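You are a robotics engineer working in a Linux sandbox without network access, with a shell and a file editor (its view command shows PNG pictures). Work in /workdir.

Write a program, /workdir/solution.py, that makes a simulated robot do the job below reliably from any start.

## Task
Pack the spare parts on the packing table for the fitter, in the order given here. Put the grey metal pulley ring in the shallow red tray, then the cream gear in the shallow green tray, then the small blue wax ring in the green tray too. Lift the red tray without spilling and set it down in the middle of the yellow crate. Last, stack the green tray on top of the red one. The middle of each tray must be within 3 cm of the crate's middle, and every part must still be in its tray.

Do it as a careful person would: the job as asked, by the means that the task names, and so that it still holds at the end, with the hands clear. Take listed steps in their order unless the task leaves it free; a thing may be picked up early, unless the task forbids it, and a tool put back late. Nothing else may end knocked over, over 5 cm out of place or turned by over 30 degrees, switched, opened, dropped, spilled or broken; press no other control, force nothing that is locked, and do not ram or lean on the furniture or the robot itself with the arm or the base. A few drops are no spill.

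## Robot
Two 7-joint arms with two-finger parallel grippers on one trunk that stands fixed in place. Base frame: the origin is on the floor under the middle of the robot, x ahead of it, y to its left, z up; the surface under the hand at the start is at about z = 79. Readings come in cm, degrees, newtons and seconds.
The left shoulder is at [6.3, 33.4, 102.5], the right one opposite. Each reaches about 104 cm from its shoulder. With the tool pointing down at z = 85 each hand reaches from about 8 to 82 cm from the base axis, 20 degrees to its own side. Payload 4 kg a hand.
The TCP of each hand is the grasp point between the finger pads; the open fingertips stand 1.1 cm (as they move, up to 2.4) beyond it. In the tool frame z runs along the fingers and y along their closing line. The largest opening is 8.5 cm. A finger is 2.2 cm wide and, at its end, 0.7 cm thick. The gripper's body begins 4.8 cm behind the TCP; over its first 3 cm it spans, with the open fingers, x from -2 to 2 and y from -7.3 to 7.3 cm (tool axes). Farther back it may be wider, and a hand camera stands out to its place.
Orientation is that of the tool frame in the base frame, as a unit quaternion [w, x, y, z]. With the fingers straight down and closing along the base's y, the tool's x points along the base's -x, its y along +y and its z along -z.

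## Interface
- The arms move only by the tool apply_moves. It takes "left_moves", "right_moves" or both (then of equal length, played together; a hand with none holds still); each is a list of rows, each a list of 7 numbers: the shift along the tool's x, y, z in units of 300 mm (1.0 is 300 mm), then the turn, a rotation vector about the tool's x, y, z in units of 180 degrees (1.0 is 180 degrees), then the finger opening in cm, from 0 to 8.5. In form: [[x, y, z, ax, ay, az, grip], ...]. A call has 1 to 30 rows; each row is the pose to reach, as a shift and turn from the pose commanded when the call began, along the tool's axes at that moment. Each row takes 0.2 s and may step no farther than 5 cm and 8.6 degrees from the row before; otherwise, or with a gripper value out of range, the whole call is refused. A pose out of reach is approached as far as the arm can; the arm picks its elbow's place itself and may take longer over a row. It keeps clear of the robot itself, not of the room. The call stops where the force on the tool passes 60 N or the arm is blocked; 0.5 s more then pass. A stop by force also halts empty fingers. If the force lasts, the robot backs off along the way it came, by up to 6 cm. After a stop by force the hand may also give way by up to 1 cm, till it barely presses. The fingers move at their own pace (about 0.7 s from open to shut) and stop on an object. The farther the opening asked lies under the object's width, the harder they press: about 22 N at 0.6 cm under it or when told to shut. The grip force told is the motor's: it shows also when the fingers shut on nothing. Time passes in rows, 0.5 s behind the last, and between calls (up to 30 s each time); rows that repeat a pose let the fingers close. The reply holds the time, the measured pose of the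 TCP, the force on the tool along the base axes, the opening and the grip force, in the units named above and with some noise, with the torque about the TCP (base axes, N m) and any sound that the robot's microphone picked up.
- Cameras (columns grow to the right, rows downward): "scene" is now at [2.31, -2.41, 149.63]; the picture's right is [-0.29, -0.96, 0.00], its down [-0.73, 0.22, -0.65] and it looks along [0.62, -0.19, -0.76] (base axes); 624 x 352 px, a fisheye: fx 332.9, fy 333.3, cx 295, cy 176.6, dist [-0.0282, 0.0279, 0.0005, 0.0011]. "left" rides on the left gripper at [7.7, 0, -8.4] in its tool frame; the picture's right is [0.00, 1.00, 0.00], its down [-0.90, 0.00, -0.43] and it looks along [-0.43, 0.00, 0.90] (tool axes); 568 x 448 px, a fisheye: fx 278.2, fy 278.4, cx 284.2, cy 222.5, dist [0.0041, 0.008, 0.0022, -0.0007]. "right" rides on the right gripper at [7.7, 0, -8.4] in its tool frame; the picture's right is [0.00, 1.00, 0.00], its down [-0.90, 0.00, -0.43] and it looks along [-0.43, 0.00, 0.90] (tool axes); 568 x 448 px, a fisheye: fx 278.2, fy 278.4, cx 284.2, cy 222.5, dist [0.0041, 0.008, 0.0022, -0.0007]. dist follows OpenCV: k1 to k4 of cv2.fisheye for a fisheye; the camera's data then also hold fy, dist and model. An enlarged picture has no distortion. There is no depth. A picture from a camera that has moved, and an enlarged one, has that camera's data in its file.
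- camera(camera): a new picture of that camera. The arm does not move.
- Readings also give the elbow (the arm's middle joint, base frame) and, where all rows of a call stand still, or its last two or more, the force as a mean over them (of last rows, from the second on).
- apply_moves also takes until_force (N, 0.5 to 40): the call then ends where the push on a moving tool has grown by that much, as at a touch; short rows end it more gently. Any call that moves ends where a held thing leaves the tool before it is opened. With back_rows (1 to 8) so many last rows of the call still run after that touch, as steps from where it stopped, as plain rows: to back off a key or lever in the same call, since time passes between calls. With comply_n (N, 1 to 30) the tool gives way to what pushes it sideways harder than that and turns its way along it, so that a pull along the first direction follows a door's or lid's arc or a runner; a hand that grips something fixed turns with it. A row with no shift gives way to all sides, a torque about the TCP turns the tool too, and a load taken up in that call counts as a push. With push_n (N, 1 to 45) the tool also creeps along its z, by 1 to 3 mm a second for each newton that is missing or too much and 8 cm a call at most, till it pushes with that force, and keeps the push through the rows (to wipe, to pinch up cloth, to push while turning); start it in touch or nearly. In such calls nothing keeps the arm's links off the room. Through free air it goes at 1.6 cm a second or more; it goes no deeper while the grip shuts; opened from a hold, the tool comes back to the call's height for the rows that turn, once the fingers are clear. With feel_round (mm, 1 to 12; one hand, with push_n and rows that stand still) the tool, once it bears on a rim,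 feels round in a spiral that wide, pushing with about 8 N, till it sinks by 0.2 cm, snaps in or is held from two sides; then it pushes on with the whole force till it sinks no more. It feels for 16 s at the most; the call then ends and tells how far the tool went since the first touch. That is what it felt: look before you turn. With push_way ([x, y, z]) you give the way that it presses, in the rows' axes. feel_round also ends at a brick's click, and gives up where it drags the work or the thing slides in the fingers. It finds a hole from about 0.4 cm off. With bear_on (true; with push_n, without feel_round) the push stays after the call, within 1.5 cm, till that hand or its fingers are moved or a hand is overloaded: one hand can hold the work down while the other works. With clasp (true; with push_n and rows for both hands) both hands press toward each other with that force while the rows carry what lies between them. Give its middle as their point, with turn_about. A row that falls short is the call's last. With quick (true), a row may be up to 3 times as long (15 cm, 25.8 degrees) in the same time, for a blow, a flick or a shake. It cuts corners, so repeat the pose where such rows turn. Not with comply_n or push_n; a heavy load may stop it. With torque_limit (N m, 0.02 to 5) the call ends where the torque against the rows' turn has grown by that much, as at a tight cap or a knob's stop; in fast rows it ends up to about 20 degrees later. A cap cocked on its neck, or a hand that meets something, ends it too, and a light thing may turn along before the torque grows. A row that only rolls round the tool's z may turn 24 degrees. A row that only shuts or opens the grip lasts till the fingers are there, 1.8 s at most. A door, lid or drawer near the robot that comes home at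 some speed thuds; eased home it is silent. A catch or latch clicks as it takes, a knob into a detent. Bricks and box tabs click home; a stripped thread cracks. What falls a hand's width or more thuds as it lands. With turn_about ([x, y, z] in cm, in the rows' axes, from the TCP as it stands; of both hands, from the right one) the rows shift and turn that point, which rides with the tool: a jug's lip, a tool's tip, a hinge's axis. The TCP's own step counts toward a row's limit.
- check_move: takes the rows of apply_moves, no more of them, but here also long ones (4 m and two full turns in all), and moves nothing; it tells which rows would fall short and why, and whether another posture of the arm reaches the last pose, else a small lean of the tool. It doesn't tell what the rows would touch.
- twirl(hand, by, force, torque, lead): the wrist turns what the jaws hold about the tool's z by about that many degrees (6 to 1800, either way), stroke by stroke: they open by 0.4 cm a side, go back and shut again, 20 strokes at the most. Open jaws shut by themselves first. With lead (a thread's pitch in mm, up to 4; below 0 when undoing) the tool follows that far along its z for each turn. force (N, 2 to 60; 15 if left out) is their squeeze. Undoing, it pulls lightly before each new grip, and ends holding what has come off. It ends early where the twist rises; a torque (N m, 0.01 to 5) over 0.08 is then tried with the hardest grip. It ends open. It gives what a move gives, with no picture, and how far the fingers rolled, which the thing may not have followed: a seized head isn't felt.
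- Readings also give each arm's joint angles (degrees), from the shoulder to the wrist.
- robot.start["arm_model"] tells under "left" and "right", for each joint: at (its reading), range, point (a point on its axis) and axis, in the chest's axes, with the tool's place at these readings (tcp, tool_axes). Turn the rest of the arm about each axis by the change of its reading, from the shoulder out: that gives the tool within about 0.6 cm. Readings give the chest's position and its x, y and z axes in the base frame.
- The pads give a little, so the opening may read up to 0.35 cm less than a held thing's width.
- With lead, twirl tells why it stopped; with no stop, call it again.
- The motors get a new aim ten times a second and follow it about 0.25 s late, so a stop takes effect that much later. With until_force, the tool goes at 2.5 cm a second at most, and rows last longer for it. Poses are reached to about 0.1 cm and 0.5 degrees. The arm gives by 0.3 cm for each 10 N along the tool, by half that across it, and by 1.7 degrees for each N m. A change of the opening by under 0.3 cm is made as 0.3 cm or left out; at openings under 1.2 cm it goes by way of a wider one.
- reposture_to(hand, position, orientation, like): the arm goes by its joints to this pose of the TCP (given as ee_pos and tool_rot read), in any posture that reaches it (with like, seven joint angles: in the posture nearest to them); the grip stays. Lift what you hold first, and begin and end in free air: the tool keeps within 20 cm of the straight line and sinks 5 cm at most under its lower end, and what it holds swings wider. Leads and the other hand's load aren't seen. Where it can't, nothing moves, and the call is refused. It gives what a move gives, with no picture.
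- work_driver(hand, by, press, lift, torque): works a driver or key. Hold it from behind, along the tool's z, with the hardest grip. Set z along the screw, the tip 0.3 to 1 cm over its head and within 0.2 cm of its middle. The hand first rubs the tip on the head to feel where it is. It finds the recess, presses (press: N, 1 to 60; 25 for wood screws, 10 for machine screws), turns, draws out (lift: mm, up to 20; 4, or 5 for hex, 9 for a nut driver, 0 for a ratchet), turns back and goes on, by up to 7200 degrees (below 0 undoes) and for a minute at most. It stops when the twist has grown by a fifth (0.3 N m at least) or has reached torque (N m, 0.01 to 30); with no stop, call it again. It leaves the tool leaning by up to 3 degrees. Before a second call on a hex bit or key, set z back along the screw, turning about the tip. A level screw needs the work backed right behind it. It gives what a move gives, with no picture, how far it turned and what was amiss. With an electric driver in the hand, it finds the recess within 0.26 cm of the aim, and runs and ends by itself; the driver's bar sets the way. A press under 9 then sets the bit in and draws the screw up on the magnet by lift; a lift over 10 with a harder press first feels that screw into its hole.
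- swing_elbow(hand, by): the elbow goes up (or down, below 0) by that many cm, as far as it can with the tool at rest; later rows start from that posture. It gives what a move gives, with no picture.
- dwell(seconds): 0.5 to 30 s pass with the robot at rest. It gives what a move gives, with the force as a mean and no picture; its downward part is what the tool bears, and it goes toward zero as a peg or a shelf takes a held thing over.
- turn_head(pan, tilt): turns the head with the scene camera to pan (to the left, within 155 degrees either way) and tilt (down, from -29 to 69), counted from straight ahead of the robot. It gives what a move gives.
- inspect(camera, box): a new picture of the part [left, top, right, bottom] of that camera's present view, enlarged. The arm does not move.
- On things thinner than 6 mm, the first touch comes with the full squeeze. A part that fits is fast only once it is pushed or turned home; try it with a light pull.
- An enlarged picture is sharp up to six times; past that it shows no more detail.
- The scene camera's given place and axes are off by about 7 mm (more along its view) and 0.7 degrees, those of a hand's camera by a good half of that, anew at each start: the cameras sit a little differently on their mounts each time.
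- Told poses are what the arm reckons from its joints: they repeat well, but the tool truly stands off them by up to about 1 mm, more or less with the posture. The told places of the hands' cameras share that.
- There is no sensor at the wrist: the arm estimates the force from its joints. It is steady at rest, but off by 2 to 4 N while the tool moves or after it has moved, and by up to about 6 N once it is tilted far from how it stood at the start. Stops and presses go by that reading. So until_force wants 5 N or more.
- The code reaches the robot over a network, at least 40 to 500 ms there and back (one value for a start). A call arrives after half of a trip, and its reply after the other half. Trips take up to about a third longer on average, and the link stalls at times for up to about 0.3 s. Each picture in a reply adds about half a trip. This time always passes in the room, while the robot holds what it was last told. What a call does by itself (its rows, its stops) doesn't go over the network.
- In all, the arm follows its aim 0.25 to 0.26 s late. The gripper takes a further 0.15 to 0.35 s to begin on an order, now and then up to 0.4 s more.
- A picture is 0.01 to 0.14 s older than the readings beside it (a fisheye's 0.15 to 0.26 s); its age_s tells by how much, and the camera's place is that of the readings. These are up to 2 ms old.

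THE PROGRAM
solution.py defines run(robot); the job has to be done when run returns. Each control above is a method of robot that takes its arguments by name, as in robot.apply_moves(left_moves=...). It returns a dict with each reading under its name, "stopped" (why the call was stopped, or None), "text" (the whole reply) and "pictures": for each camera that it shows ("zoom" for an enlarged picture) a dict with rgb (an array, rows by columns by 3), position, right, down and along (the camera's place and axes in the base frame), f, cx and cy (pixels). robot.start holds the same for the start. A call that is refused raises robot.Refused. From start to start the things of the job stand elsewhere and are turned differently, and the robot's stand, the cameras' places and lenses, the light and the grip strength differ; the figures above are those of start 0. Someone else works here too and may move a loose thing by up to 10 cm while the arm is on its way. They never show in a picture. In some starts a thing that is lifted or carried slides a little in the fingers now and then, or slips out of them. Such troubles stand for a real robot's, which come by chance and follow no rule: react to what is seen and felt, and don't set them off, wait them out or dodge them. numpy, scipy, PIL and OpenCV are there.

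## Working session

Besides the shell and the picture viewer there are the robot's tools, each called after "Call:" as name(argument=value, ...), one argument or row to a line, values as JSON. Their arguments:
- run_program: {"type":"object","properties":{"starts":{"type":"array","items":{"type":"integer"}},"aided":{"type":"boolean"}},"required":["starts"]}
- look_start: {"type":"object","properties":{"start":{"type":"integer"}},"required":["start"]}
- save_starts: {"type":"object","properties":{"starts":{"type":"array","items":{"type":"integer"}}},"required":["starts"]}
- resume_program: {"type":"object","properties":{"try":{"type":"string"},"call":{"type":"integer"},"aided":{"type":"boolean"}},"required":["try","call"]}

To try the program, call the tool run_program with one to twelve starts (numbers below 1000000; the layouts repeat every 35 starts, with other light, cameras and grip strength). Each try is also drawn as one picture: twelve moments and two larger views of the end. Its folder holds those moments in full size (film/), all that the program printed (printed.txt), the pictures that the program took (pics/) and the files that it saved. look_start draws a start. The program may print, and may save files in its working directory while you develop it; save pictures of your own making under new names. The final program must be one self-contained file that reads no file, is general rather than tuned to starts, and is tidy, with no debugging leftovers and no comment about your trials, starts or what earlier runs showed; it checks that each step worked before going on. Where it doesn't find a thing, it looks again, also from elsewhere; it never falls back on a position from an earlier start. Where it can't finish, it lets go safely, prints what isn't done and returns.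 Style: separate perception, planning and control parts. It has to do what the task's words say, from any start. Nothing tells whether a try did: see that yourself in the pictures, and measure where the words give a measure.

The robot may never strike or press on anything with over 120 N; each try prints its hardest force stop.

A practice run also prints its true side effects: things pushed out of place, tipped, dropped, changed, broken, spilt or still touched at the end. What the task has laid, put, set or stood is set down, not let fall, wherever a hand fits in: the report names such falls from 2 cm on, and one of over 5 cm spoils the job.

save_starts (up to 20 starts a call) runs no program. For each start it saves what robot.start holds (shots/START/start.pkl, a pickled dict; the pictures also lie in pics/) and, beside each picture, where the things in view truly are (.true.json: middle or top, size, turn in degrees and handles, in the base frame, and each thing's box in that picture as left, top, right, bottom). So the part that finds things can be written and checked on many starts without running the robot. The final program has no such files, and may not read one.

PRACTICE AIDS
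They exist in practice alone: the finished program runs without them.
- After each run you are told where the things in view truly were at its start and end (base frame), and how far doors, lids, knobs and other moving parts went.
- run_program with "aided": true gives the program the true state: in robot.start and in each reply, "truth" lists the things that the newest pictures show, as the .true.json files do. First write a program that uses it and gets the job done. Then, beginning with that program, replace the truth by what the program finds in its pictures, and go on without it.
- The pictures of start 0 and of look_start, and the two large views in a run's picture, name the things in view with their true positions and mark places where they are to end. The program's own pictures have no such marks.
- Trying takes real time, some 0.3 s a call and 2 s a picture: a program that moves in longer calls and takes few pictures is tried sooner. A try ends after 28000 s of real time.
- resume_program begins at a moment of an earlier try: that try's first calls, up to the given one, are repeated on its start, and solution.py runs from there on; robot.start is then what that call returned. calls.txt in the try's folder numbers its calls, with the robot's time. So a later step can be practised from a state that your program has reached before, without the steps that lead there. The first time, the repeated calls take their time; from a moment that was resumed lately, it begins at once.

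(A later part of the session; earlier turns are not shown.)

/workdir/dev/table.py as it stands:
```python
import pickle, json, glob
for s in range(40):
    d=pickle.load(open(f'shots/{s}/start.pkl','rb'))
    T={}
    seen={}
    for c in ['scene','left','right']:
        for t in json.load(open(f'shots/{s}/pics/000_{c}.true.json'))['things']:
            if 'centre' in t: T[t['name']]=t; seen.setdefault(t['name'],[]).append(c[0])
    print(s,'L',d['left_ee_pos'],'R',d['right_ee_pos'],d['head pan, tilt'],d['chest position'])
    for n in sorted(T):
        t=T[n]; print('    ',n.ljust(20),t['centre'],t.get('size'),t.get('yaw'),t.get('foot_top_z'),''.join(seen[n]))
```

```bash
cd /workdir; cat shots/10/pics/000_scene.true.json; echo; cat shots/4/pics/000_scene.true.json; echo; sed -i "s/t\['size'\],t\['yaw'\],t\['foot_top_z'\]/t.get('size'),t.get('yaw'),t.get('foot_top_z')/" dev/table.py; python3 dev/table.py | tail -n +74 | cut -c1-110
```

```text
{"time_s": 0.0, "things": [{"name": "bare pulley", "centre": [60.2, 60.6, 80.0], "size": [8.0, 7.6, 2.0], "yaw": 69.0, "tilt": 0, "foot_top_z": [79.0, 81.0], "box": [77, 56, 105, 84]}, {"name": "failed sample tray", "top": [29.6, 46.5, 79.4], "size": [18.4, 12.4], "yaw": -90.0}, {"name": "nylon change gear", "centre": [59.0, -37.7, 80.1], "size": [5.9, 5.9, 2.2], "yaw": -106.0, "tilt": 0, "foot_top_z": [79.0, 81.2], "box": [416, 59, 441, 81]}, {"name": "passed sample tray", "top": [42.2, -36.1, 79.4], "size": [18.4, 12.4], "yaw": -90.0}, {"name": "wax ring", "centre": [31.0, -21.8, 79.8], "size": [3.9, 3.9, 1.6], "yaw": 89.0, "tilt": 0, "foot_top_z": [79.0, 80.6], "box": [379, 150, 397, 169]}, {"name": "failed sample tray", "centre": [29.6, 46.5, 80.7], "size": [21.6, 15.6, 3.5], "yaw": -90.0, "tilt": 0, "foot_top_z": [79.0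, 82.5], "box": [58, 127, 144, 192]}, {"name": "steamed yarn crate", "top": [42.9, 15.3, 79.4], "size": [38.4, 24.4], "yaw": 179.0}, {"name": "passed sample tray", "centre": [42.2, -36.1, 80.7], "size": [21.6, 15.6, 3.5], "yaw": -90.0, "tilt": 0, "foot_top_z": [79.0, 82.5], "box": [393, 87, 483, 149]}, {"name": "steamed yarn crate", "centre": [42.9, 15.3, 84.0], "size": [41.6, 27.6, 10.0], "yaw": 179.0, "tilt": 0, "foot_top_z": [79.0, 89.0], "box": [144, 23, 288, 194]}, {"name": "cartridge fuse", "centre": [63.0, 50.0, 79.5], "size": [3.8, 1.0, 1.0], "yaw": -90.0, "tilt": 0, "foot_top_z": [79.0, 80.0], "box": [117, 57, 129, 62]}, {"name": "rust yarn ball", "centre": [82.9, 8.5, 83.9], "corners": [[88.4, 1.9, 83.8], [85.7, 16.5, 83.4], [77.5, 14.9, 84.1], [81.6, -0.4, 82.9]], "top_z": 88.9, "box": [233, -23, 296, 14]}]}
{"time_s": 0.0, "things": [{"name": "bare pulley", "centre": [90.0, 26.0, 80.0], "size": [8.0, 7.6, 2.0], "yaw": -58.0, "tilt": 0, "foot_top_z": [79.0, 81.0], "box": [280, -23, 306, -5]}, {"name": "failed sample tray", "top": [43.7, 60.8, 79.4], "size": [18.4, 12.4], "yaw": -90.0}, {"name": "nylon change gear", "centre": [52.7, -47.0, 80.1], "size": [5.9, 5.9, 2.2], "yaw": -24.0, "tilt": 0, "foot_top_z": [79.0, 81.2], "box": [508, 123, 530, 146]}, {"name": "passed sample tray", "top": [39.3, -52.0, 79.4], "size": [18.4, 12.4], "yaw": -90.0}, {"name": "wax ring", "centre": [49.4, -19.0, 79.8], "size": [3.9, 3.9, 1.6], "yaw": -151.0, "tilt": 0, "foot_top_z": [79.0, 80.6], "box": [419, 108, 436, 126]}, {"name": "failed sample tray", "centre": [43.7, 60.8, 80.7], "size": [21.6, 15.6, 3.5], "yaw": -90.0, "tilt": 0, "foot_top_z": [79.0, 82.5], "box": [88, 42, 174, 110]}, {"name": "steamed yarn crate", "top": [48.8, 15.6, 79.4], "size": [38.4, 24.4], "yaw": -163.0},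 {"name": "passed sample tray", "centre": [39.3, -52.0, 80.7], "size": [21.6, 15.6, 3.5], "yaw": -90.0, "tilt": 0, "foot_top_z": [79.0, 82.5], "box": [503, 142, 571, 224]}]}
     cartridge fuse       [63.0, 50.0, 79.5] [3.8, 1.0, 1.0] -90.0 [79.0, 80.0] slr
     failed sample tray   [29.6, 46.5, 80.7] [21.6, 15.6, 3.5] -90.0 [79.0, 82.5] slr
     nylon change gear    [59.0, -37.7, 80.1] [5.9, 5.9, 2.2] -106.0 [79.0, 81.2] slr
     passed sample tray   [42.2, -36.1, 80.7] [21.6, 15.6, 3.5] -90.0 [79.0, 82.5] slr
     rust yarn ball       [82.9, 8.5, 83.9] None None None slr
     steamed yarn crate   [42.9, 15.3, 84.0] [41.6, 27.6, 10.0] 179.0 [79.0, 89.0] slr
     wax ring             [31.0, -21.8, 79.8] [3.9, 3.9, 1.6] 89.0 [79.0, 80.6] slr
11 L [37.05, 6.57, 114.69] R [42.24, -34.25, 107.95] [-0.7, 36.4] [-0.01, 0.03, 102.47]
     bare pulley          [79.3, 34.5, 80.0] [8.0, 7.6, 2.0] -143.0 [79.0, 81.0] slr
     failed sample tray   [53.2, 31.9, 80.7] [21.6, 15.6, 3.5] -90.0 [79.0, 82.5] slr
     nylon change gear    [63.6, -51.2, 80.1] [5.9, 5.9, 2.2] -159.0 [79.0, 81.2] slr
     passed sample tray   [33.3, -50.3, 80.7] [21.6, 15.6, 3.5] -90.0 [79.0, 82.5] slr
     steamed yarn crate   [58.8, -4.3, 84.0] [41.6, 27.6, 10.0] -99.0 [79.0, 89.0] slr
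     wax ring             [32.7, -13.3, 79.8] [3.9, 3.9, 1.6] 124.0 [79.0, 80.6] slr
12 L [46.98, 56.79, 110.48] R [44.72, -30.87, 110.72] [-3.1, 66.1] [0.01, 0.01, 102.48]
     bare pulley          [84.9, 24.2, 80.0] [8.0, 7.6, 2.0] -41.0 [79.0, 81.0] slr
     failed sample tray   [58.5, 40.9, 80.7] [21.6, 15.6, 3.5] -90.0 [79.0, 82.5] slr
     nylon change gear    [81.6, -36.8, 80.1] [5.9, 5.9, 2.2] 41.0 [79.0, 81.2] slr
     passed sample tray   [50.3, -51.1, 80.7] [21.6, 15.6, 3.5] -90.0 [79.0, 82.5] slr
     steamed yarn crate   [51.5, -9.3, 84.0] [41.6, 27.6, 10.0] -160.0 [79.0, 89.0] slr
     wax ring             [35.3, -35.0, 79.8] [3.9, 3.9, 1.6] 85.0 [79.0, 80.6] slr
13 L [41.76, 19.31, 111.84] R [42.22, -18.26, 110.79] [8.4, 41.6] [0.02, 0.02, 102.49]
     bare pulley          [91.4, 33.4, 80.0] [8.0, 7.6, 2.0] -171.0 [79.0, 81.0] slr
     failed sample tray   [47.2, 67.6, 80.7] [21.6, 15.6, 3.5] -90.0 [79.0, 82.5] slr
     nylon change gear    [71.0, -21.6, 80.1] [5.9, 5.9, 2.2] 124.0 [79.0, 81.2] slr
     passed sample tray   [62.9, -44.1, 80.7] [21.6, 15.6, 3.5] -90.0 [79.0, 82.5] slr
     steamed yarn crate   [52.2, 21.6, 84.0] [41.6, 27.6, 10.0] 172.0 [79.0, 89.0] slr
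     wax ring             [37.1, -8.3, 79.8] [3.9, 3.9, 1.6] 15.0 [79.0, 80.6] slr
14 L [29.67, 58.66, 108.12] R [41.77, -19.2, 107.12] [7.3, 68.8] [-0.01, -0.01, 102.47]
     bare pulley          [83.3, 38.3, 80.0] [8.0, 7.6, 2.0] -137.0 [79.0, 81.0] slr
     failed sample tray   [38.6, 54.7, 80.7] [21.6, 15.6, 3.5] -90.0 [79.0, 82.5] slr
     nylon change gear    [77.3, -13.9, 80.1] [5.9, 5.9, 2.2] -102.0 [79.0, 81.2] slr
     passed sample tray   [52.4, -36.2, 80.7] [21.6, 15.6, 3.5] -90.0 [79.0, 82.5] slr
     steamed yarn crate   [43.7, 11.2, 84.0] [41.6, 27.6, 10.0] 169.0 [79.0, 89.0] slr
     wax ring             [29.9, -13.2, 79.8] [3.9, 3.9, 1.6] 6.0 [79.0, 80.6] slr
15 L [45.58, -6.01, 113.04] R [42.38, -46.23, 106.72] [-10.1, 64.0] [0.0, 0.01, 102.49]
     bare pulley          [50.8, 28.6, 80.0] [8.0, 7.6, 2.0] 168.0 [79.0, 81.0] slr
     failed sample tray   [34.2, 18.3, 80.7] [21.6, 15.6, 3.5] -90.0 [79.0, 82.5] slr
     nylon change gear    [56.4, -45.7, 80.1] [5.9, 5.9, 2.2] -58.0 [79.0, 81.2] slr
     passed sample tray   [50.1, -70.5, 80.7] [21.6, 15.6, 3.5] -90.0 [79.0, 82.5] slr
     steamed yarn crate   [44.5, -18.0, 84.0] [41.6, 27.6, 10.0] 26.0 [79.0, 89.0] slr
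     wax ring             [31.8, -49.4, 79.8] [3.9, 3.9, 1.6] 8.0 [79.0, 80.6] slr
16 L [28.76, 59.1, 110.11] R [35.13, -13.43, 116.0] [27.1, 48.8] [-0.0, -0.01, 102.47]
     bare pulley          [83.6, 36.5, 80.0] [8.0, 7.6, 2.0] -27.0 [79.0, 81.0] slr
     failed sample tray   [31.4, 66.5, 80.7] [21.6, 15.6, 3.5] -90.0 [79.0, 82.5] slr
     nylon change gear    [53.0, -16.5, 80.1] [5.9, 5.9, 2.2] -139.0 [79.0, 81.2] slr
     passed sample tray   [48.7, -38.0, 80.7] [21.6, 15.6, 3.5] -90.0 [79.0, 82.5] slr
     wax ring             [32.5, -27.9, 79.8] [3.9, 3.9, 1.6] -82.0 [79.0, 80.6] slr
17 L [44.84, 30.73, 110.0] R [45.43, -7.16, 104.64] [16.3, 50.5] [-0.01, -0.0, 102.49]
     bare pulley          [61.3, 63.7, 80.0] [8.0, 7.6, 2.0] 44.0 [79.0, 81.0] slr
     cartridge fuse       [63.0, 52.7, 79.5] [3.8, 1.0, 1.0] -90.0 [79.0, 80.0] slr
     failed sample tray   [32.1, 57.3, 80.7] [21.6, 15.6, 3.5] -90.0 [79.0, 82.5] slr
     nylon change gear    [68.5, -34.2, 80.1] [5.9, 5.9, 2.2] 11.0 [79.0, 81.2] slr
     passed sample tray   [51.7, -24.5, 80.7] [21.6, 15.6, 3.5] -90.0 [79.0, 82.5] slr
     steamed yarn crate   [41.2, 13.2, 84.0] [41.6, 27.6, 10.0] 85.0 [79.0, 89.0] slr
     wax ring             [26.7, -13.3, 79.8] [3.9, 3.9, 1.6] -123.0 [79.0, 80.6] slr
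18 L [31.98, 56.19, 114.0] R [41.21, -20.3, 116.36] [-13.3, 57.1] [-0.01, -0.01, 102.46]
     bare pulley          [85.3, 48.5, 80.0] [8.0, 7.6, 2.0] 168.0 [79.0, 81.0] slr
     failed sample tray   [47.4, 41.9, 80.7] [21.6, 15.6, 3.5] -90.0 [79.0, 82.5] slr
     nylon change gear    [80.8, -18.1, 80.1] [5.9, 5.9, 2.2] -35.0 [79.0, 81.2] slr
     passed sample tray   [69.8, -45.5, 80.7] [21.6, 15.6, 3.5] -90.0 [79.0, 82.5] slr
     wax ring             [37.4, -12.2, 79.8] [3.9, 3.9, 1.6] 10.0 [79.0, 80.6] slr
19 L [32.83, 54.95, 110.18] R [41.39, -20.07, 110.75] [1.0, 35.2] [0.0, 0.0, 102.48]
     bare pulley          [82.7, 39.0, 80.0] [8.0, 7.6, 2.0] -180.0 [79.0, 81.0] slr
     failed sample tray   [49.1, 49.6, 80.7] [21.6, 15.6, 3.5] -90.0 [79.0, 82.5] slr
     nylon change gear    [67.0, -33.2, 80.1] [5.9, 5.9, 2.2] 149.0 [79.0, 81.2] slr
     passed sample tray   [43.8, -40.7, 80.7] [21.6, 15.6, 3.5] -90.0 [79.0, 82.5] slr
     steamed yarn crate   [50.3, 3.0, 84.0] [41.6, 27.6, 10.0] 148.0 [79.0, 89.0] slr
     wax ring             [30.1, -25.6, 79.8] [3.9, 3.9, 1.6] 134.0 [79.0, 80.6] slr
20 L [27.77, 60.24, 110.51] R [36.15, -10.26, 114.94] [22.1, 68.8] [0.0, 0.01, 102.49]
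     bare pulley          [73.2, 45.8, 80.0] [8.0, 7.6, 2.0] -9.0 [79.0, 81.0] slr
     failed sample tray   [49.1, 64.8, 80.7] [21.6, 15.6, 3.5] -90.0 [79.0, 82.5] slr
     nylon change gear    [50.8, -27.9, 80.1] [5.9, 5.9, 2.2] 51.0 [79.0, 81.2] slr
     passed sample tray   [32.8, -34.0, 80.7] [21.6, 15.6, 3.5] -90.0 [79.0, 82.5] slr
     steamed yarn crate   [41.4, 15.6, 84.0] [41.6, 27.6, 10.0] -27.0 [79.0, 89.0] slr
     wax ring             [25.4, -11.8, 79.8] [3.9, 3.9, 1.6] 129.0 [79.0, 80.6] slr
21 L [45.96, -1.63, 114.32] R [47.1, -43.27, 107.31] [-0.2, 39.4] [0.0, -0.01, 102.48]
     bare pulley          [80.1, 25.7, 80.0] [8.0, 7.6, 2.0] 149.0 [79.0, 81.0] slr
     failed sample tray   [40.5, 32.4, 80.7] [21.6, 15.6, 3.5] -90.0 [79.0, 82.5] slr
     nylon change gear    [48.0, -40.6, 80.1] [5.9, 5.9, 2.2] 70.0 [79.0, 81.2] slr
     passed sample tray   [54.6, -59.2, 80.7] [21.6, 15.6, 3.5] -90.0 [79.0, 82.5] slr
     steamed yarn crate   [56.5, -14.5, 84.0] [41.6, 27.6, 10.0] -20.0 [79.0, 89.0] slr
     wax ring             [41.9, -55.9, 79.8] [3.9, 3.9, 1.6] -87.0 [79.0, 80.6] slr
22 L [31.86, 56.52, 115.36] R [40.21, -22.34, 110.43] [2.5, 63.1] [-0.0, 0.0, 102.47]
     bare pulley          [85.3, 40.3, 80.0] [8.0, 7.6, 2.0] 124.0 [79.0, 81.0] slr
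     failed sample tray   [49.9, 71.5, 80.7] [21.6, 15.6, 3.5] -90.0 [79.0, 82.5] slr
     nylon change gear    [71.6, -38.2, 80.1] [5.9, 5.9, 2.2] -127.0 [79.0, 81.2] slr
     passed sample tray   [53.2, -44.4, 80.7] [21.6, 15.6, 3.5] -90.0 [79.0, 82.5] slr
     steamed yarn crate   [48.7, 9.8, 84.0] [41.6, 27.6, 10.0] 92.0 [79.0, 89.0] slr
     wax ring             [35.8, -35.2, 79.8] [3.9, 3.9, 1.6] 41.0 [79.0, 80.6] slr
23 L [53.96, 6.22, 112.23] R [36.56, -27.85, 116.13] [-6.0, 66.0] [-0.0, -0.0, 102.48]
     bare pulley          [73.6, 33.8, 80.0] [8.0, 7.6, 2.0] 30.0 [79.0, 81.0] slr
     failed sample tray   [51.9, 36.5, 80.7] [21.6, 15.6, 3.5] -90.0 [79.0, 82.5] slr
     nylon change gear    [83.3, -43.1, 80.1] [5.9, 5.9, 2.2] -112.0 [79.0, 81.2] slr
     passed sample tray   [66.9, -52.3, 80.7] [21.6, 15.6, 3.5] -90.0 [79.0, 82.5] slr
     steamed yarn crate   [57.8, -1.8, 84.0] [41.6, 27.6, 10.0] 62.0 [79.0, 89.0] slr
     wax ring             [37.4, -42.8, 79.8] [3.9, 3.9, 1.6] 153.0 [79.0, 80.6] slr
24 L [46.8, 57.45, 104.66] R [38.29, -25.5, 112.61] [-9.4, 36.5] [-0.0, -0.01, 102.49]
     bare pulley          [83.5, 28.3, 80.0] [8.0, 7.6, 2.0] 128.0 [79.0, 81.0] slr
     cartridge fuse       [68.0, 40.3, 79.5] [3.8, 1.0, 1.0] -90.0 [79.0, 80.0] slr
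     failed sample tray   [49.0, 46.3, 80.7] [21.6, 15.6, 3.5] -90.0 [79.0, 82.5] slr
     nylon change gear    [60.5, -38.3, 80.1] [5.9, 5.9, 2.2] -87.0 [79.0, 81.2] slr
     passed sample tray   [58.8, -58.6, 80.7] [21.6, 15.6, 3.5] -90.0 [79.0, 82.5] slr
     steamed yarn crate   [48.1, 3.9, 84.0] [41.6, 27.6, 10.0] -177.0 [79.0, 89.0] slr
     wax ring             [32.1, -24.3, 79.8] [3.9, 3.9, 1.6] 42.0 [79.0, 80.6] slr
25 L [44.16, 61.31, 104.6] R [38.17, -25.69, 113.31] [19.5, 42.0] [-0.01, -0.0, 102.48]
     bare pulley          [90.9, 27.9, 80.0] [8.0, 7.6, 2.0] 167.0 [79.0, 81.0] slr
     cartridge fuse       [70.8, 42.0, 79.5] [3.8, 1.0, 1.0] -90.0 [79.0, 80.0] slr
     failed sample tray   [28.1, 47.1, 80.7] [21.6, 15.6, 3.5] -90.0 [79.0, 82.5] slr
     nylon change gear    [80.8, -32.4, 80.1] [5.9, 5.9, 2.2] -83.0 [79.0, 81.2] slr
     passed sample tray   [58.4, -45.4, 80.7] [21.6, 15.6, 3.5] -90.0 [79.0, 82.5] slr
     rust yarn ball       [83.1, 53.9, 83.9] None None None slr
     steamed yarn crate   [43.7, 5.9, 84.0] [41.6, 27.6, 10.0] 91.0 [79.0, 89.0] slr
     wax ring             [35.3, -20.9, 79.8] [3.9, 3.9, 1.6] -94.0 [79.0, 80.6] slr
26 L [54.34, -0.67, 107.26] R [40.78, -46.14, 108.25] [-21.9, 63.5] [0.01, 0.02, 102.49]
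     bare pulley          [65.1, 31.7, 80.0] [8.0, 7.6, 2.0] 91.0 [79.0, 81.0] slr
     cartridge fuse       [68.0, 23.7, 79.5] [3.8, 1.0, 1.0] -90.0 [79.0, 80.0] slr
     failed sample tray   [50.0, 41.2, 80.7] [21.6, 15.6, 3.5] -90.0 [79.0, 82.5] slr
     nylon change gear    [68.6, -43.1, 80.1] [5.9, 5.9, 2.2] 145.0 [79.0, 81.2] slr
     passed sample tray   [55.1, -61.2, 80.7] [21.6, 15.6, 3.5] -90.0 [79.0, 82.5] slr
     rust yarn ball       [90.5, -10.1, 83.9] None None None ssllrr
     steamed yarn crate   [39.3, -19.2, 84.0] [41.6, 27.6, 10.0] -99.0 [79.0, 89.0] slr
     wax ring             [35.7, -53.1, 79.8] [3.9, 3.9, 1.6] -142.0 [79.0, 80.6] slr
27 L [44.76, 60.37, 104.61] R [37.83, -26.24, 115.58] [-9.2, 68.8] [-0.0, -0.01, 102.48]
     bare pulley          [90.2, 24.2, 80.0] [8.0, 7.6, 2.0] 48.0 [79.0, 81.0] slr
     failed sample tray   [61.7, 54.6, 80.7] [21.6, 15.6, 3.5] -90.0 [79.0, 82.5] slr
     nylon change gear    [83.0, -36.5, 80.1] [5.9, 5.9, 2.2] 115.0 [79.0, 81.2] slr
     passed sample tray   [60.3, -49.6, 80.7] [21.6, 15.6, 3.5] -90.0 [79.0, 82.5] slr
     wax ring             [34.4, -38.8, 79.8] [3.9, 3.9, 1.6] -82.0 [79.0, 80.6] slr
28 L [45.92, 58.52, 112.01] R [38.61, -24.93, 113.05] [-0.3, 54.6] [0.02, 0.01, 102.46]
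     bare pulley          [75.5, 26.2, 80.0] [8.0, 7.6, 2.0] 157.0 [79.0, 81.0] slr
     cartridge fuse       [63.0, 38.4, 79.5] [3.8, 1.0, 1.0] -90.0 [79.0, 80.0] slr
     failed sample tray   [39.1, 54.5, 80.7] [21.6, 15.6, 3.5] -90.0 [79.0, 82.5] slr
     nylon change gear    [77.9, -37.1, 80.1] [5.9, 5.9, 2.2] 6.0 [79.0, 81.2] slr
     passed sample tray   [57.1, -49.3, 80.7] [21.6, 15.6, 3.5] -90.0 [79.0, 82.5] slr
     steamed yarn crate   [46.4, -5.9, 84.0] [41.6, 27.6, 10.0] -18.0 [79.0, 89.0] slr
     wax ring             [33.0, -42.5, 79.8] [3.9, 3.9, 1.6] 146.0 [79.0, 80.6] slr
29 L [45.3, 7.88, 107.63] R [43.15, -33.16, 113.15] [-14.5, 39.1] [-0.01, 0.0, 102.48]
     bare pulley          [74.4, 41.1, 80.0] [8.0, 7.6, 2.0] 4.0 [79.0, 81.0] slr
     cartridge fuse       [68.0, 33.3, 79.5] [3.8, 1.0, 1.0] -90.0 [79.0, 80.0] slr
     failed sample tray   [36.8, 37.4, 80.7] [21.6, 15.6, 3.5] -90.0 [79.0, 82.5] slr
     nylon change gear    [75.7, -45.0, 80.1] [5.9, 5.9, 2.2] -8.0 [79.0, 81.2] slr
     passed sample tray   [33.6, -56.8, 80.7] [21.6, 15.6, 3.5] -90.0 [79.0, 82.5] slr
     steamed yarn crate   [51.6, -8.6, 84.0] [41.6, 27.6, 10.0] 21.0 [79.0, 89.0] slr
     wax ring             [46.7, -39.7, 79.8] [3.9, 3.9, 1.6] 128.0 [79.0, 80.6] slr
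30 L [41.41, 20.06, 112.98] R [43.14, -15.91, 106.78] [12.4, 42.7] [-0.03, 0.01, 102.47]
     bare pulley          [70.7, 31.2, 80.0] [8.0, 7.6, 2.0] 59.0 [79.0, 81.0] slr
     failed sample tray   [30.3, 62.0, 80.7] [21.6, 15.6, 3.5] -90.0 [79.0, 82.5] slr
     nylon change gear    [67.2, -17.4, 80.1] [5.9, 5.9, 2.2] 179.0 [79.0, 81.2] slr
     passed sample tray   [44.4, -36.9, 80.7] [21.6, 15.6, 3.5] -90.0 [79.0, 82.5] slr
     steamed yarn crate   [38.7, 24.1, 84.0] [41.6, 27.6, 10.0] -108.0 [79.0, 89.0] slr
     wax ring             [30.3, -31.6, 79.8] [3.9, 3.9, 1.6] 150.0 [79.0, 80.6] slr
31 L [43.85, 61.45, 104.6] R [34.3, -15.44, 116.82] [12.4, 45.1] [-0.01, 0.0, 102.49]
     bare pulley          [87.9, 35.1, 80.0] [8.0, 7.6, 2.0] 168.0 [79.0, 81.0] slr
     cartridge fuse       [63.0, 48.1, 79.5] [3.8, 1.0, 1.0] -90.0 [79.0, 80.0] slr
     failed sample tray   [38.0, 42.7, 80.7] [21.6, 15.6, 3.5] -90.0 [79.0, 82.5] slr
     nylon change gear    [39.6, -35.6, 80.1] [5.9, 5.9, 2.2] 14.0 [79.0, 81.2] slr
     passed sample tray   [52.4, -36.3, 80.7] [21.6, 15.6, 3.5] -90.0 [79.0, 82.5] slr
     steamed yarn crate   [49.6, 2.9, 84.0] [41.6, 27.6, 10.0] 25.0 [79.0, 89.0] slr
     wax ring             [29.7, -32.2, 79.8] [3.9, 3.9, 1.6] -149.0 [79.0, 80.6] slr
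32 L [45.99, -0.73, 117.57] R [41.94, -51.61, 109.96] [-21.4, 60.7] [0.01, -0.01, 102.49]
     bare pulley          [58.0, 16.1, 80.0] [8.0, 7.6, 2.0] -74.0 [79.0, 81.0] slr
     failed sample tray   [36.8, 26.1, 80.7] [21.6, 15.6, 3.5] -90.0 [79.0, 82.5] slr
     nylon change gear    [74.2, -70.6, 80.1] [5.9, 5.9, 2.2] 44.0 [79.0, 81.2] slr
     passed sample tray   [54.4, -52.0, 80.7] [21.6, 15.6, 3.5] -90.0 [79.0, 82.5] slr
     steamed yarn crate   [50.7, -18.9, 84.0] [41.6, 27.6, 10.0] 0.0 [79.0, 89.0] slr
     wax ring             [33.2, -47.6, 79.8] [3.9, 3.9, 1.6] 87.0 [79.0, 80.6] slr
33 L [42.08, 34.5, 113.54] R [36.18, -10.49, 117.04] [14.6, 62.9] [0.01, -0.01, 102.48]
     bare pulley          [66.6, 44.3, 80.0] [8.0, 7.6, 2.0] 131.0 [79.0, 81.0] slr
     cartridge fuse       [63.0, 54.9, 79.5] [3.8, 1.0, 1.0] -90.0 [79.0, 80.0] slr
     failed sample tray   [47.9, 69.0, 80.7] [21.6, 15.6, 3.5] -90.0 [79.0, 82.5] slr
     nylon change gear    [42.5, -11.0, 80.1] [5.9, 5.9, 2.2] -4.0 [79.0, 81.2] slr
     passed sample tray   [40.3, -31.1, 80.7] [21.6, 15.6, 3.5] -90.0 [79.0, 82.5] slr
     steamed yarn crate   [46.3, 16.4, 84.0] [41.6, 27.6, 10.0] 23.0 [79.0, 89.0] slr
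     wax ring             [25.3, -21.5, 79.8] [3.9, 3.9, 1.6] 79.0 [79.0, 80.6] slr
34 L [43.43, 15.23, 114.51] R [44.26, -31.56, 110.3] [11.8, 51.6] [0.01, 0.01, 102.49]
     bare pulley          [75.5, 29.7, 80.0] [8.0, 7.6, 2.0] 90.0 [79.0, 81.0] slr
     failed sample tray   [36.7, 47.5, 80.7] [21.6, 15.6, 3.5] -90.0 [79.0, 82.5] slr
     nylon change gear    [75.9, -39.3, 80.1] [5.9, 5.9, 2.2] 166.0 [79.0, 81.2] slr
     passed sample tray   [37.2, -43.4, 80.7] [21.6, 15.6, 3.5] -90.0 [79.0, 82.5] slr
     steamed yarn crate   [53.8, 2.9, 84.0] [41.6, 27.6, 10.0] 94.0 [79.0, 89.0] slr
     wax ring             [30.8, -18.1, 79.8] [3.9, 3.9, 1.6] 167.0 [79.0, 80.6] slr
35 L [45.94, -0.33, 117.61] R [47.33, -53.89, 107.78] [-2.6, 45.2] [0.0, -0.0, 102.48]
     bare pulley          [63.2, 38.1, 80.0] [8.0, 7.6, 2.0] -25.0 [79.0, 81.0] slr
     failed sample tray   [37.5, 33.0, 80.7] [21.6, 15.6, 3.5] -90.0 [79.0, 82.5] slr
     nylon change gear    [75.7, -44.0, 80.1] [5.9, 5.9, 2.2] -37.0 [79.0, 81.2] slr
     passed sample tray   [37.9, -60.0, 80.7] [21.6, 15.6, 3.5] -90.0 [79.0, 82.5] slr
     steamed yarn crate   [43.5, -9.2, 84.0] [41.6, 27.6, 10.0] 56.0 [79.0, 89.0] slr
     wax ring             [31.0, -38.3, 79.8] [3.9, 3.9, 1.6] -72.0 [79.0, 80.6] slr
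36 L [45.09, 9.03, 111.5] R [46.45, -28.19, 109.73] [-12.8, 53.3] [-0.0, -0.0, 102.47]
     bare pulley          [51.8, 28.9, 80.0] [8.0, 7.6, 2.0] -133.0 [79.0, 81.0] slr
     failed sample tray   [51.1, 53.0, 80.7] [21.6, 15.6, 3.5] -90.0 [79.0, 82.5] slr
     nylon change gear    [50.9, -37.0, 80.1] [5.9, 5.9, 2.2] -152.0 [79.0, 81.2] slr
     passed sample tray   [57.2, -58.5, 80.7] [21.6, 15.6, 3.5] -90.0 [79.0, 82.5] slr
     steamed yarn crate   [62.0, -6.0, 84.0] [41.6, 27.6, 10.0] 167.0 [79.0, 89.0] slr
     wax ring             [58.3, -37.7, 79.8] [3.9, 3.9, 1.6] 88.0 [79.0, 80.6] slr
37 L [36.49, 9.43, 115.28] R [36.65, -27.76, 115.04] [-3.6, 53.3] [-0.02, -0.02, 102.49]
     bare pulley          [52.4, 33.8, 80.0] [8.0, 7.6, 2.0] -6.0 [79.0, 81.0] slr
     failed sample tray   [61.0, 55.3, 80.7] [21.6, 15.6, 3.5] -90.0 [79.0, 82.5] slr
     nylon change gear    [52.4, -43.9, 80.1] [5.9, 5.9, 2.2] 108.0 [79.0, 81.2] slr
     passed sample tray   [68.0, -48.5, 80.7] [21.6, 15.6, 3.5] -90.0 [79.0, 82.5] slr
     steamed yarn crate   [49.2, -2.5, 84.0] [41.6, 27.6, 10.0] 86.0 [79.0, 89.0] slr
     wax ring             [40.0, -38.3, 79.8] [3.9, 3.9, 1.6] -29.0 [79.0, 80.6] slr
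38 L [46.12, 28.8, 107.52] R [35.83, -11.5, 115.68] [17.1, 67.0] [-0.01, 0.0, 102.48]
     bare pulley          [71.9, 33.6, 80.0] [8.0, 7.6, 2.0] 130.0 [79.0, 81.0] slr
     cartridge fuse       [63.0, 56.9, 79.5] [3.8, 1.0, 1.0] -90.0 [79.0, 80.0] slr
     failed sample tray   [28.6, 54.5, 80.7] [21.6, 15.6, 3.5] -90.0 [79.0, 82.5] slr
     nylon change gear    [71.4, -18.3, 80.1] [5.9, 5.9, 2.2] 120.0 [79.0, 81.2] slr
     passed sample tray   [38.1, -26.4, 80.7] [21.6, 15.6, 3.5] -90.0 [79.0, 82.5] slr
     steamed yarn crate   [39.7, 9.1, 84.0] [41.6, 27.6, 10.0] -167.0 [79.0, 89.0] slr
     wax ring             [53.4, -19.1, 79.8] [3.9, 3.9, 1.6] 35.0 [79.0, 80.6] slr
39 L [44.33, 61.05, 104.59] R [39.36, -23.85, 112.23] [13.8, 56.2] [-0.01, 0.01, 102.47]
     bare pulley          [90.0, 26.0, 80.0] [8.0, 7.6, 2.0] -58.0 [79.0, 81.0] slr
     failed sample tray   [43.7, 60.8, 80.7] [21.6, 15.6, 3.5] -90.0 [79.0, 82.5] slr
     nylon change gear    [52.7, -47.0, 80.1] [5.9, 5.9, 2.2] -24.0 [79.0, 81.2] slr
     passed sample tray   [39.3, -52.0, 80.7] [21.6, 15.6, 3.5] -90.0 [79.0, 82.5] slr
     wax ring             [49.4, -19.0, 79.8] [3.9, 3.9, 1.6] -151.0 [79.0, 80.6] slr
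```

```bash
cd /workdir; cat > dev/mont.py <<'E'
import pickle, numpy as np, cv2, sys
def mont(starts, cam, out, cols=3):
    ims=[]
    for s in starts:
        d=pickle.load(open(f'shots/{s}/start.pkl','rb'))
        im=d['pictures'][cam]['rgb'][:,:,::-1].copy()
        cv2.putText(im,str(s),(5,20),0,0.7,(255,0,255),2)
        ims.append(im)
    h=max(i.shape[0] for i in ims); w=max(i.shape[1] for i in ims)
    rows=(len(ims)+cols-1)//cols
    M=np.zeros((rows*h,cols*w,3),np.uint8)
    for k,i in enumerate(ims):
        M[(k//cols)*h:(k//cols)*h+i.shape[0],(k%cols)*w:(k%cols)*w+i.shape[1]]=i
    cv2.imwrite(out,M)
mont(range(0,12),'scene','dev/m0.png')
mont(range(12,24),'scene','dev/m1.png')
mont(range(24,36),'scene','dev/m2.png')
mont(range(1,10),'left','dev/m3.png')
mont(range(1,10),'right','dev/m4.png')
for s in range(40):
    d=pickle.load(open(f'shots/{s}/start.pkl','rb'))
    print(s,[(c,p['rgb'].shape[:2],p['f'],p.get('model')) for c,p in d['pictures'].items()])
E
python3 dev/mont.py
```

```text
0 [('scene', (352, 624), 332.9, 'fisheye'), ('right', (448, 568), 278.2, 'fisheye'), ('left', (448, 568), 278.2, 'fisheye')]
1 [('scene', (352, 624), 332.9, 'fisheye'), ('right', (448, 568), 278.2, 'fisheye'), ('left', (448, 568), 278.2, 'fisheye')]
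2 [('scene', (352, 624), 332.9, 'fisheye'), ('right', (448, 568), 278.2, 'fisheye'), ('left', (448, 568), 278.2, 'fisheye')]
3 [('scene', (352, 624), 332.9, 'fisheye'), ('right', (448, 568), 278.2, 'fisheye'), ('left', (448, 568), 278.2, 'fisheye')]
4 [('scene', (352, 624), 332.9, 'fisheye'), ('right', (448, 568), 278.2, 'fisheye'), ('left', (448, 568), 278.2, 'fisheye')]
5 [('scene', (352, 624), 332.9, 'fisheye'), ('right', (448, 568), 278.2, 'fisheye'), ('left', (448, 568), 278.2, 'fisheye')]
6 [('scene', (352, 624), 332.9, 'fisheye'), ('right', (448, 568), 278.2, 'fisheye'), ('left', (448, 568), 278.2, 'fisheye')]
7 [('scene', (352, 624), 332.9, 'fisheye'), ('right', (448, 568), 278.2, 'fisheye'), ('left', (448, 568), 278.2, 'fisheye')]
8 [('scene', (352, 624), 332.9, 'fisheye'), ('right', (448, 568), 278.2, 'fisheye'), ('left', (448, 568), 278.2, 'fisheye')]
9 [('scene', (352, 624), 332.9, 'fisheye'), ('right', (448, 568), 278.2, 'fisheye'), ('left', (448, 568), 278.2, 'fisheye')]
10 [('scene', (352, 624), 332.9, 'fisheye'), ('right', (448, 568), 278.2, 'fisheye'), ('left', (448, 568), 278.2, 'fisheye')]
11 [('scene', (352, 624), 332.9, 'fisheye'), ('right', (448, 568), 278.2, 'fisheye'), ('left', (448, 568), 278.2, 'fisheye')]
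12 [('scene', (352, 624), 332.9, 'fisheye'), ('right', (448, 568), 278.2, 'fisheye'), ('left', (448, 568), 278.2, 'fisheye')]
13 [('scene', (352, 624), 332.9, 'fisheye'), ('right', (448, 568), 278.2, 'fisheye'), ('left', (448, 568), 278.2, 'fisheye')]
14 [('scene', (352, 624), 332.9, 'fisheye'), ('right', (448, 568), 278.2, 'fisheye'), ('left', (448, 568), 278.2, 'fisheye')]
15 [('scene', (352, 624), 332.9, 'fisheye'), ('right', (448, 568), 278.2, 'fisheye'), ('left', (448, 568), 278.2, 'fisheye')]
16 [('scene', (352, 624), 332.9, 'fisheye'), ('right', (448, 568), 278.2, 'fisheye'), ('left', (448, 568), 278.2, 'fisheye')]
17 [('scene', (352, 624), 332.9, 'fisheye'), ('right', (448, 568), 278.2, 'fisheye'), ('left', (448, 568), 278.2, 'fisheye')]
18 [('scene', (352, 624), 332.9, 'fisheye'), ('right', (448, 568), 278.2, 'fisheye'), ('left', (448, 568), 278.2, 'fisheye')]
19 [('scene', (352, 624), 332.9, 'fisheye'), ('right', (448, 568), 278.2, 'fisheye'), ('left', (448, 568), 278.2, 'fisheye')]
20 [('scene', (352, 624), 332.9, 'fisheye'), ('right', (448, 568), 278.2, 'fisheye'), ('left', (448, 568), 278.2, 'fisheye')]
21 [('scene', (352, 624), 332.9, 'fisheye'), ('right', (448, 568), 278.2, 'fisheye'), ('left', (448, 568), 278.2, 'fisheye')]
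22 [('scene', (352, 624), 332.9, 'fisheye'), ('right', (448, 568), 278.2, 'fisheye'), ('left', (448, 568), 278.2, 'fisheye')]
23 [('scene', (352, 624), 332.9, 'fisheye'), ('right', (448, 568), 278.2, 'fisheye'), ('left', (448, 568), 278.2, 'fisheye')]
24 [('scene', (352, 624), 332.9, 'fisheye'), ('right', (448, 568), 278.2, 'fisheye'), ('left', (448, 568), 278.2, 'fisheye')]
25 [('scene', (352, 624), 332.9, 'fisheye'), ('right', (448, 568), 278.2, 'fisheye'), ('left', (448, 568), 278.2, 'fisheye')]
26 [('scene', (352, 624), 332.9, 'fisheye'), ('right', (448, 568), 278.2, 'fisheye'), ('left', (448, 568), 278.2, 'fisheye')]
27 [('scene', (352, 624), 332.9, 'fisheye'), ('right', (448, 568), 278.2, 'fisheye'), ('left', (448, 568), 278.2, 'fisheye')]
28 [('scene', (352, 624), 332.9, 'fisheye'), ('right', (448, 568), 278.2, 'fisheye'), ('left', (448, 568), 278.2, 'fisheye')]
29 [('scene', (352, 624), 332.9, 'fisheye'), ('right', (448, 568), 278.2, 'fisheye'), ('left', (448, 568), 278.2, 'fisheye')]
30 [('scene', (352, 624), 332.9, 'fisheye'), ('right', (448, 568), 278.2, 'fisheye'), ('left', (448, 568), 278.2, 'fisheye')]
31 [('scene', (352, 624), 332.9, 'fisheye'), ('right', (448, 568), 278.2, 'fisheye'), ('left', (448, 568), 278.2, 'fisheye')]
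32 [('scene', (352, 624), 332.9, 'fisheye'), ('right', (448, 568), 278.2, 'fisheye'), ('left', (448, 568), 278.2, 'fisheye')]
33 [('scene', (352, 624), 332.9, 'fisheye'), ('right', (448, 568), 278.2, 'fisheye'), ('left', (448, 568), 278.2, 'fisheye')]
34 [('scene', (352, 624), 332.9, 'fisheye'), ('right', (448, 568), 278.2, 'fisheye'), ('left', (448, 568), 278.2, 'fisheye')]
35 [('scene', (352, 624), 332.9, 'fisheye'), ('right', (448, 568), 278.2, 'fisheye'), ('left', (448, 568), 278.2, 'fisheye')]
36 [('scene', (352, 624), 332.9, 'fisheye'), ('right', (448, 568), 278.2, 'fisheye'), ('left', (448, 568), 278.2, 'fisheye')]
37 [('scene', (352, 624), 332.9, 'fisheye'), ('right', (448, 568), 278.2, 'fisheye'), ('left', (448, 568), 278.2, 'fisheye')]
38 [('scene', (352, 624), 332.9, 'fisheye'), ('right', (448, 568), 278.2, 'fisheye'), ('left', (448, 568), 278.2, 'fisheye')]
39 [('scene', (352, 624), 332.9, 'fisheye'), ('right', (448, 568), 278.2, 'fisheye'), ('left', (448, 568), 278.2, 'fisheye')]
```

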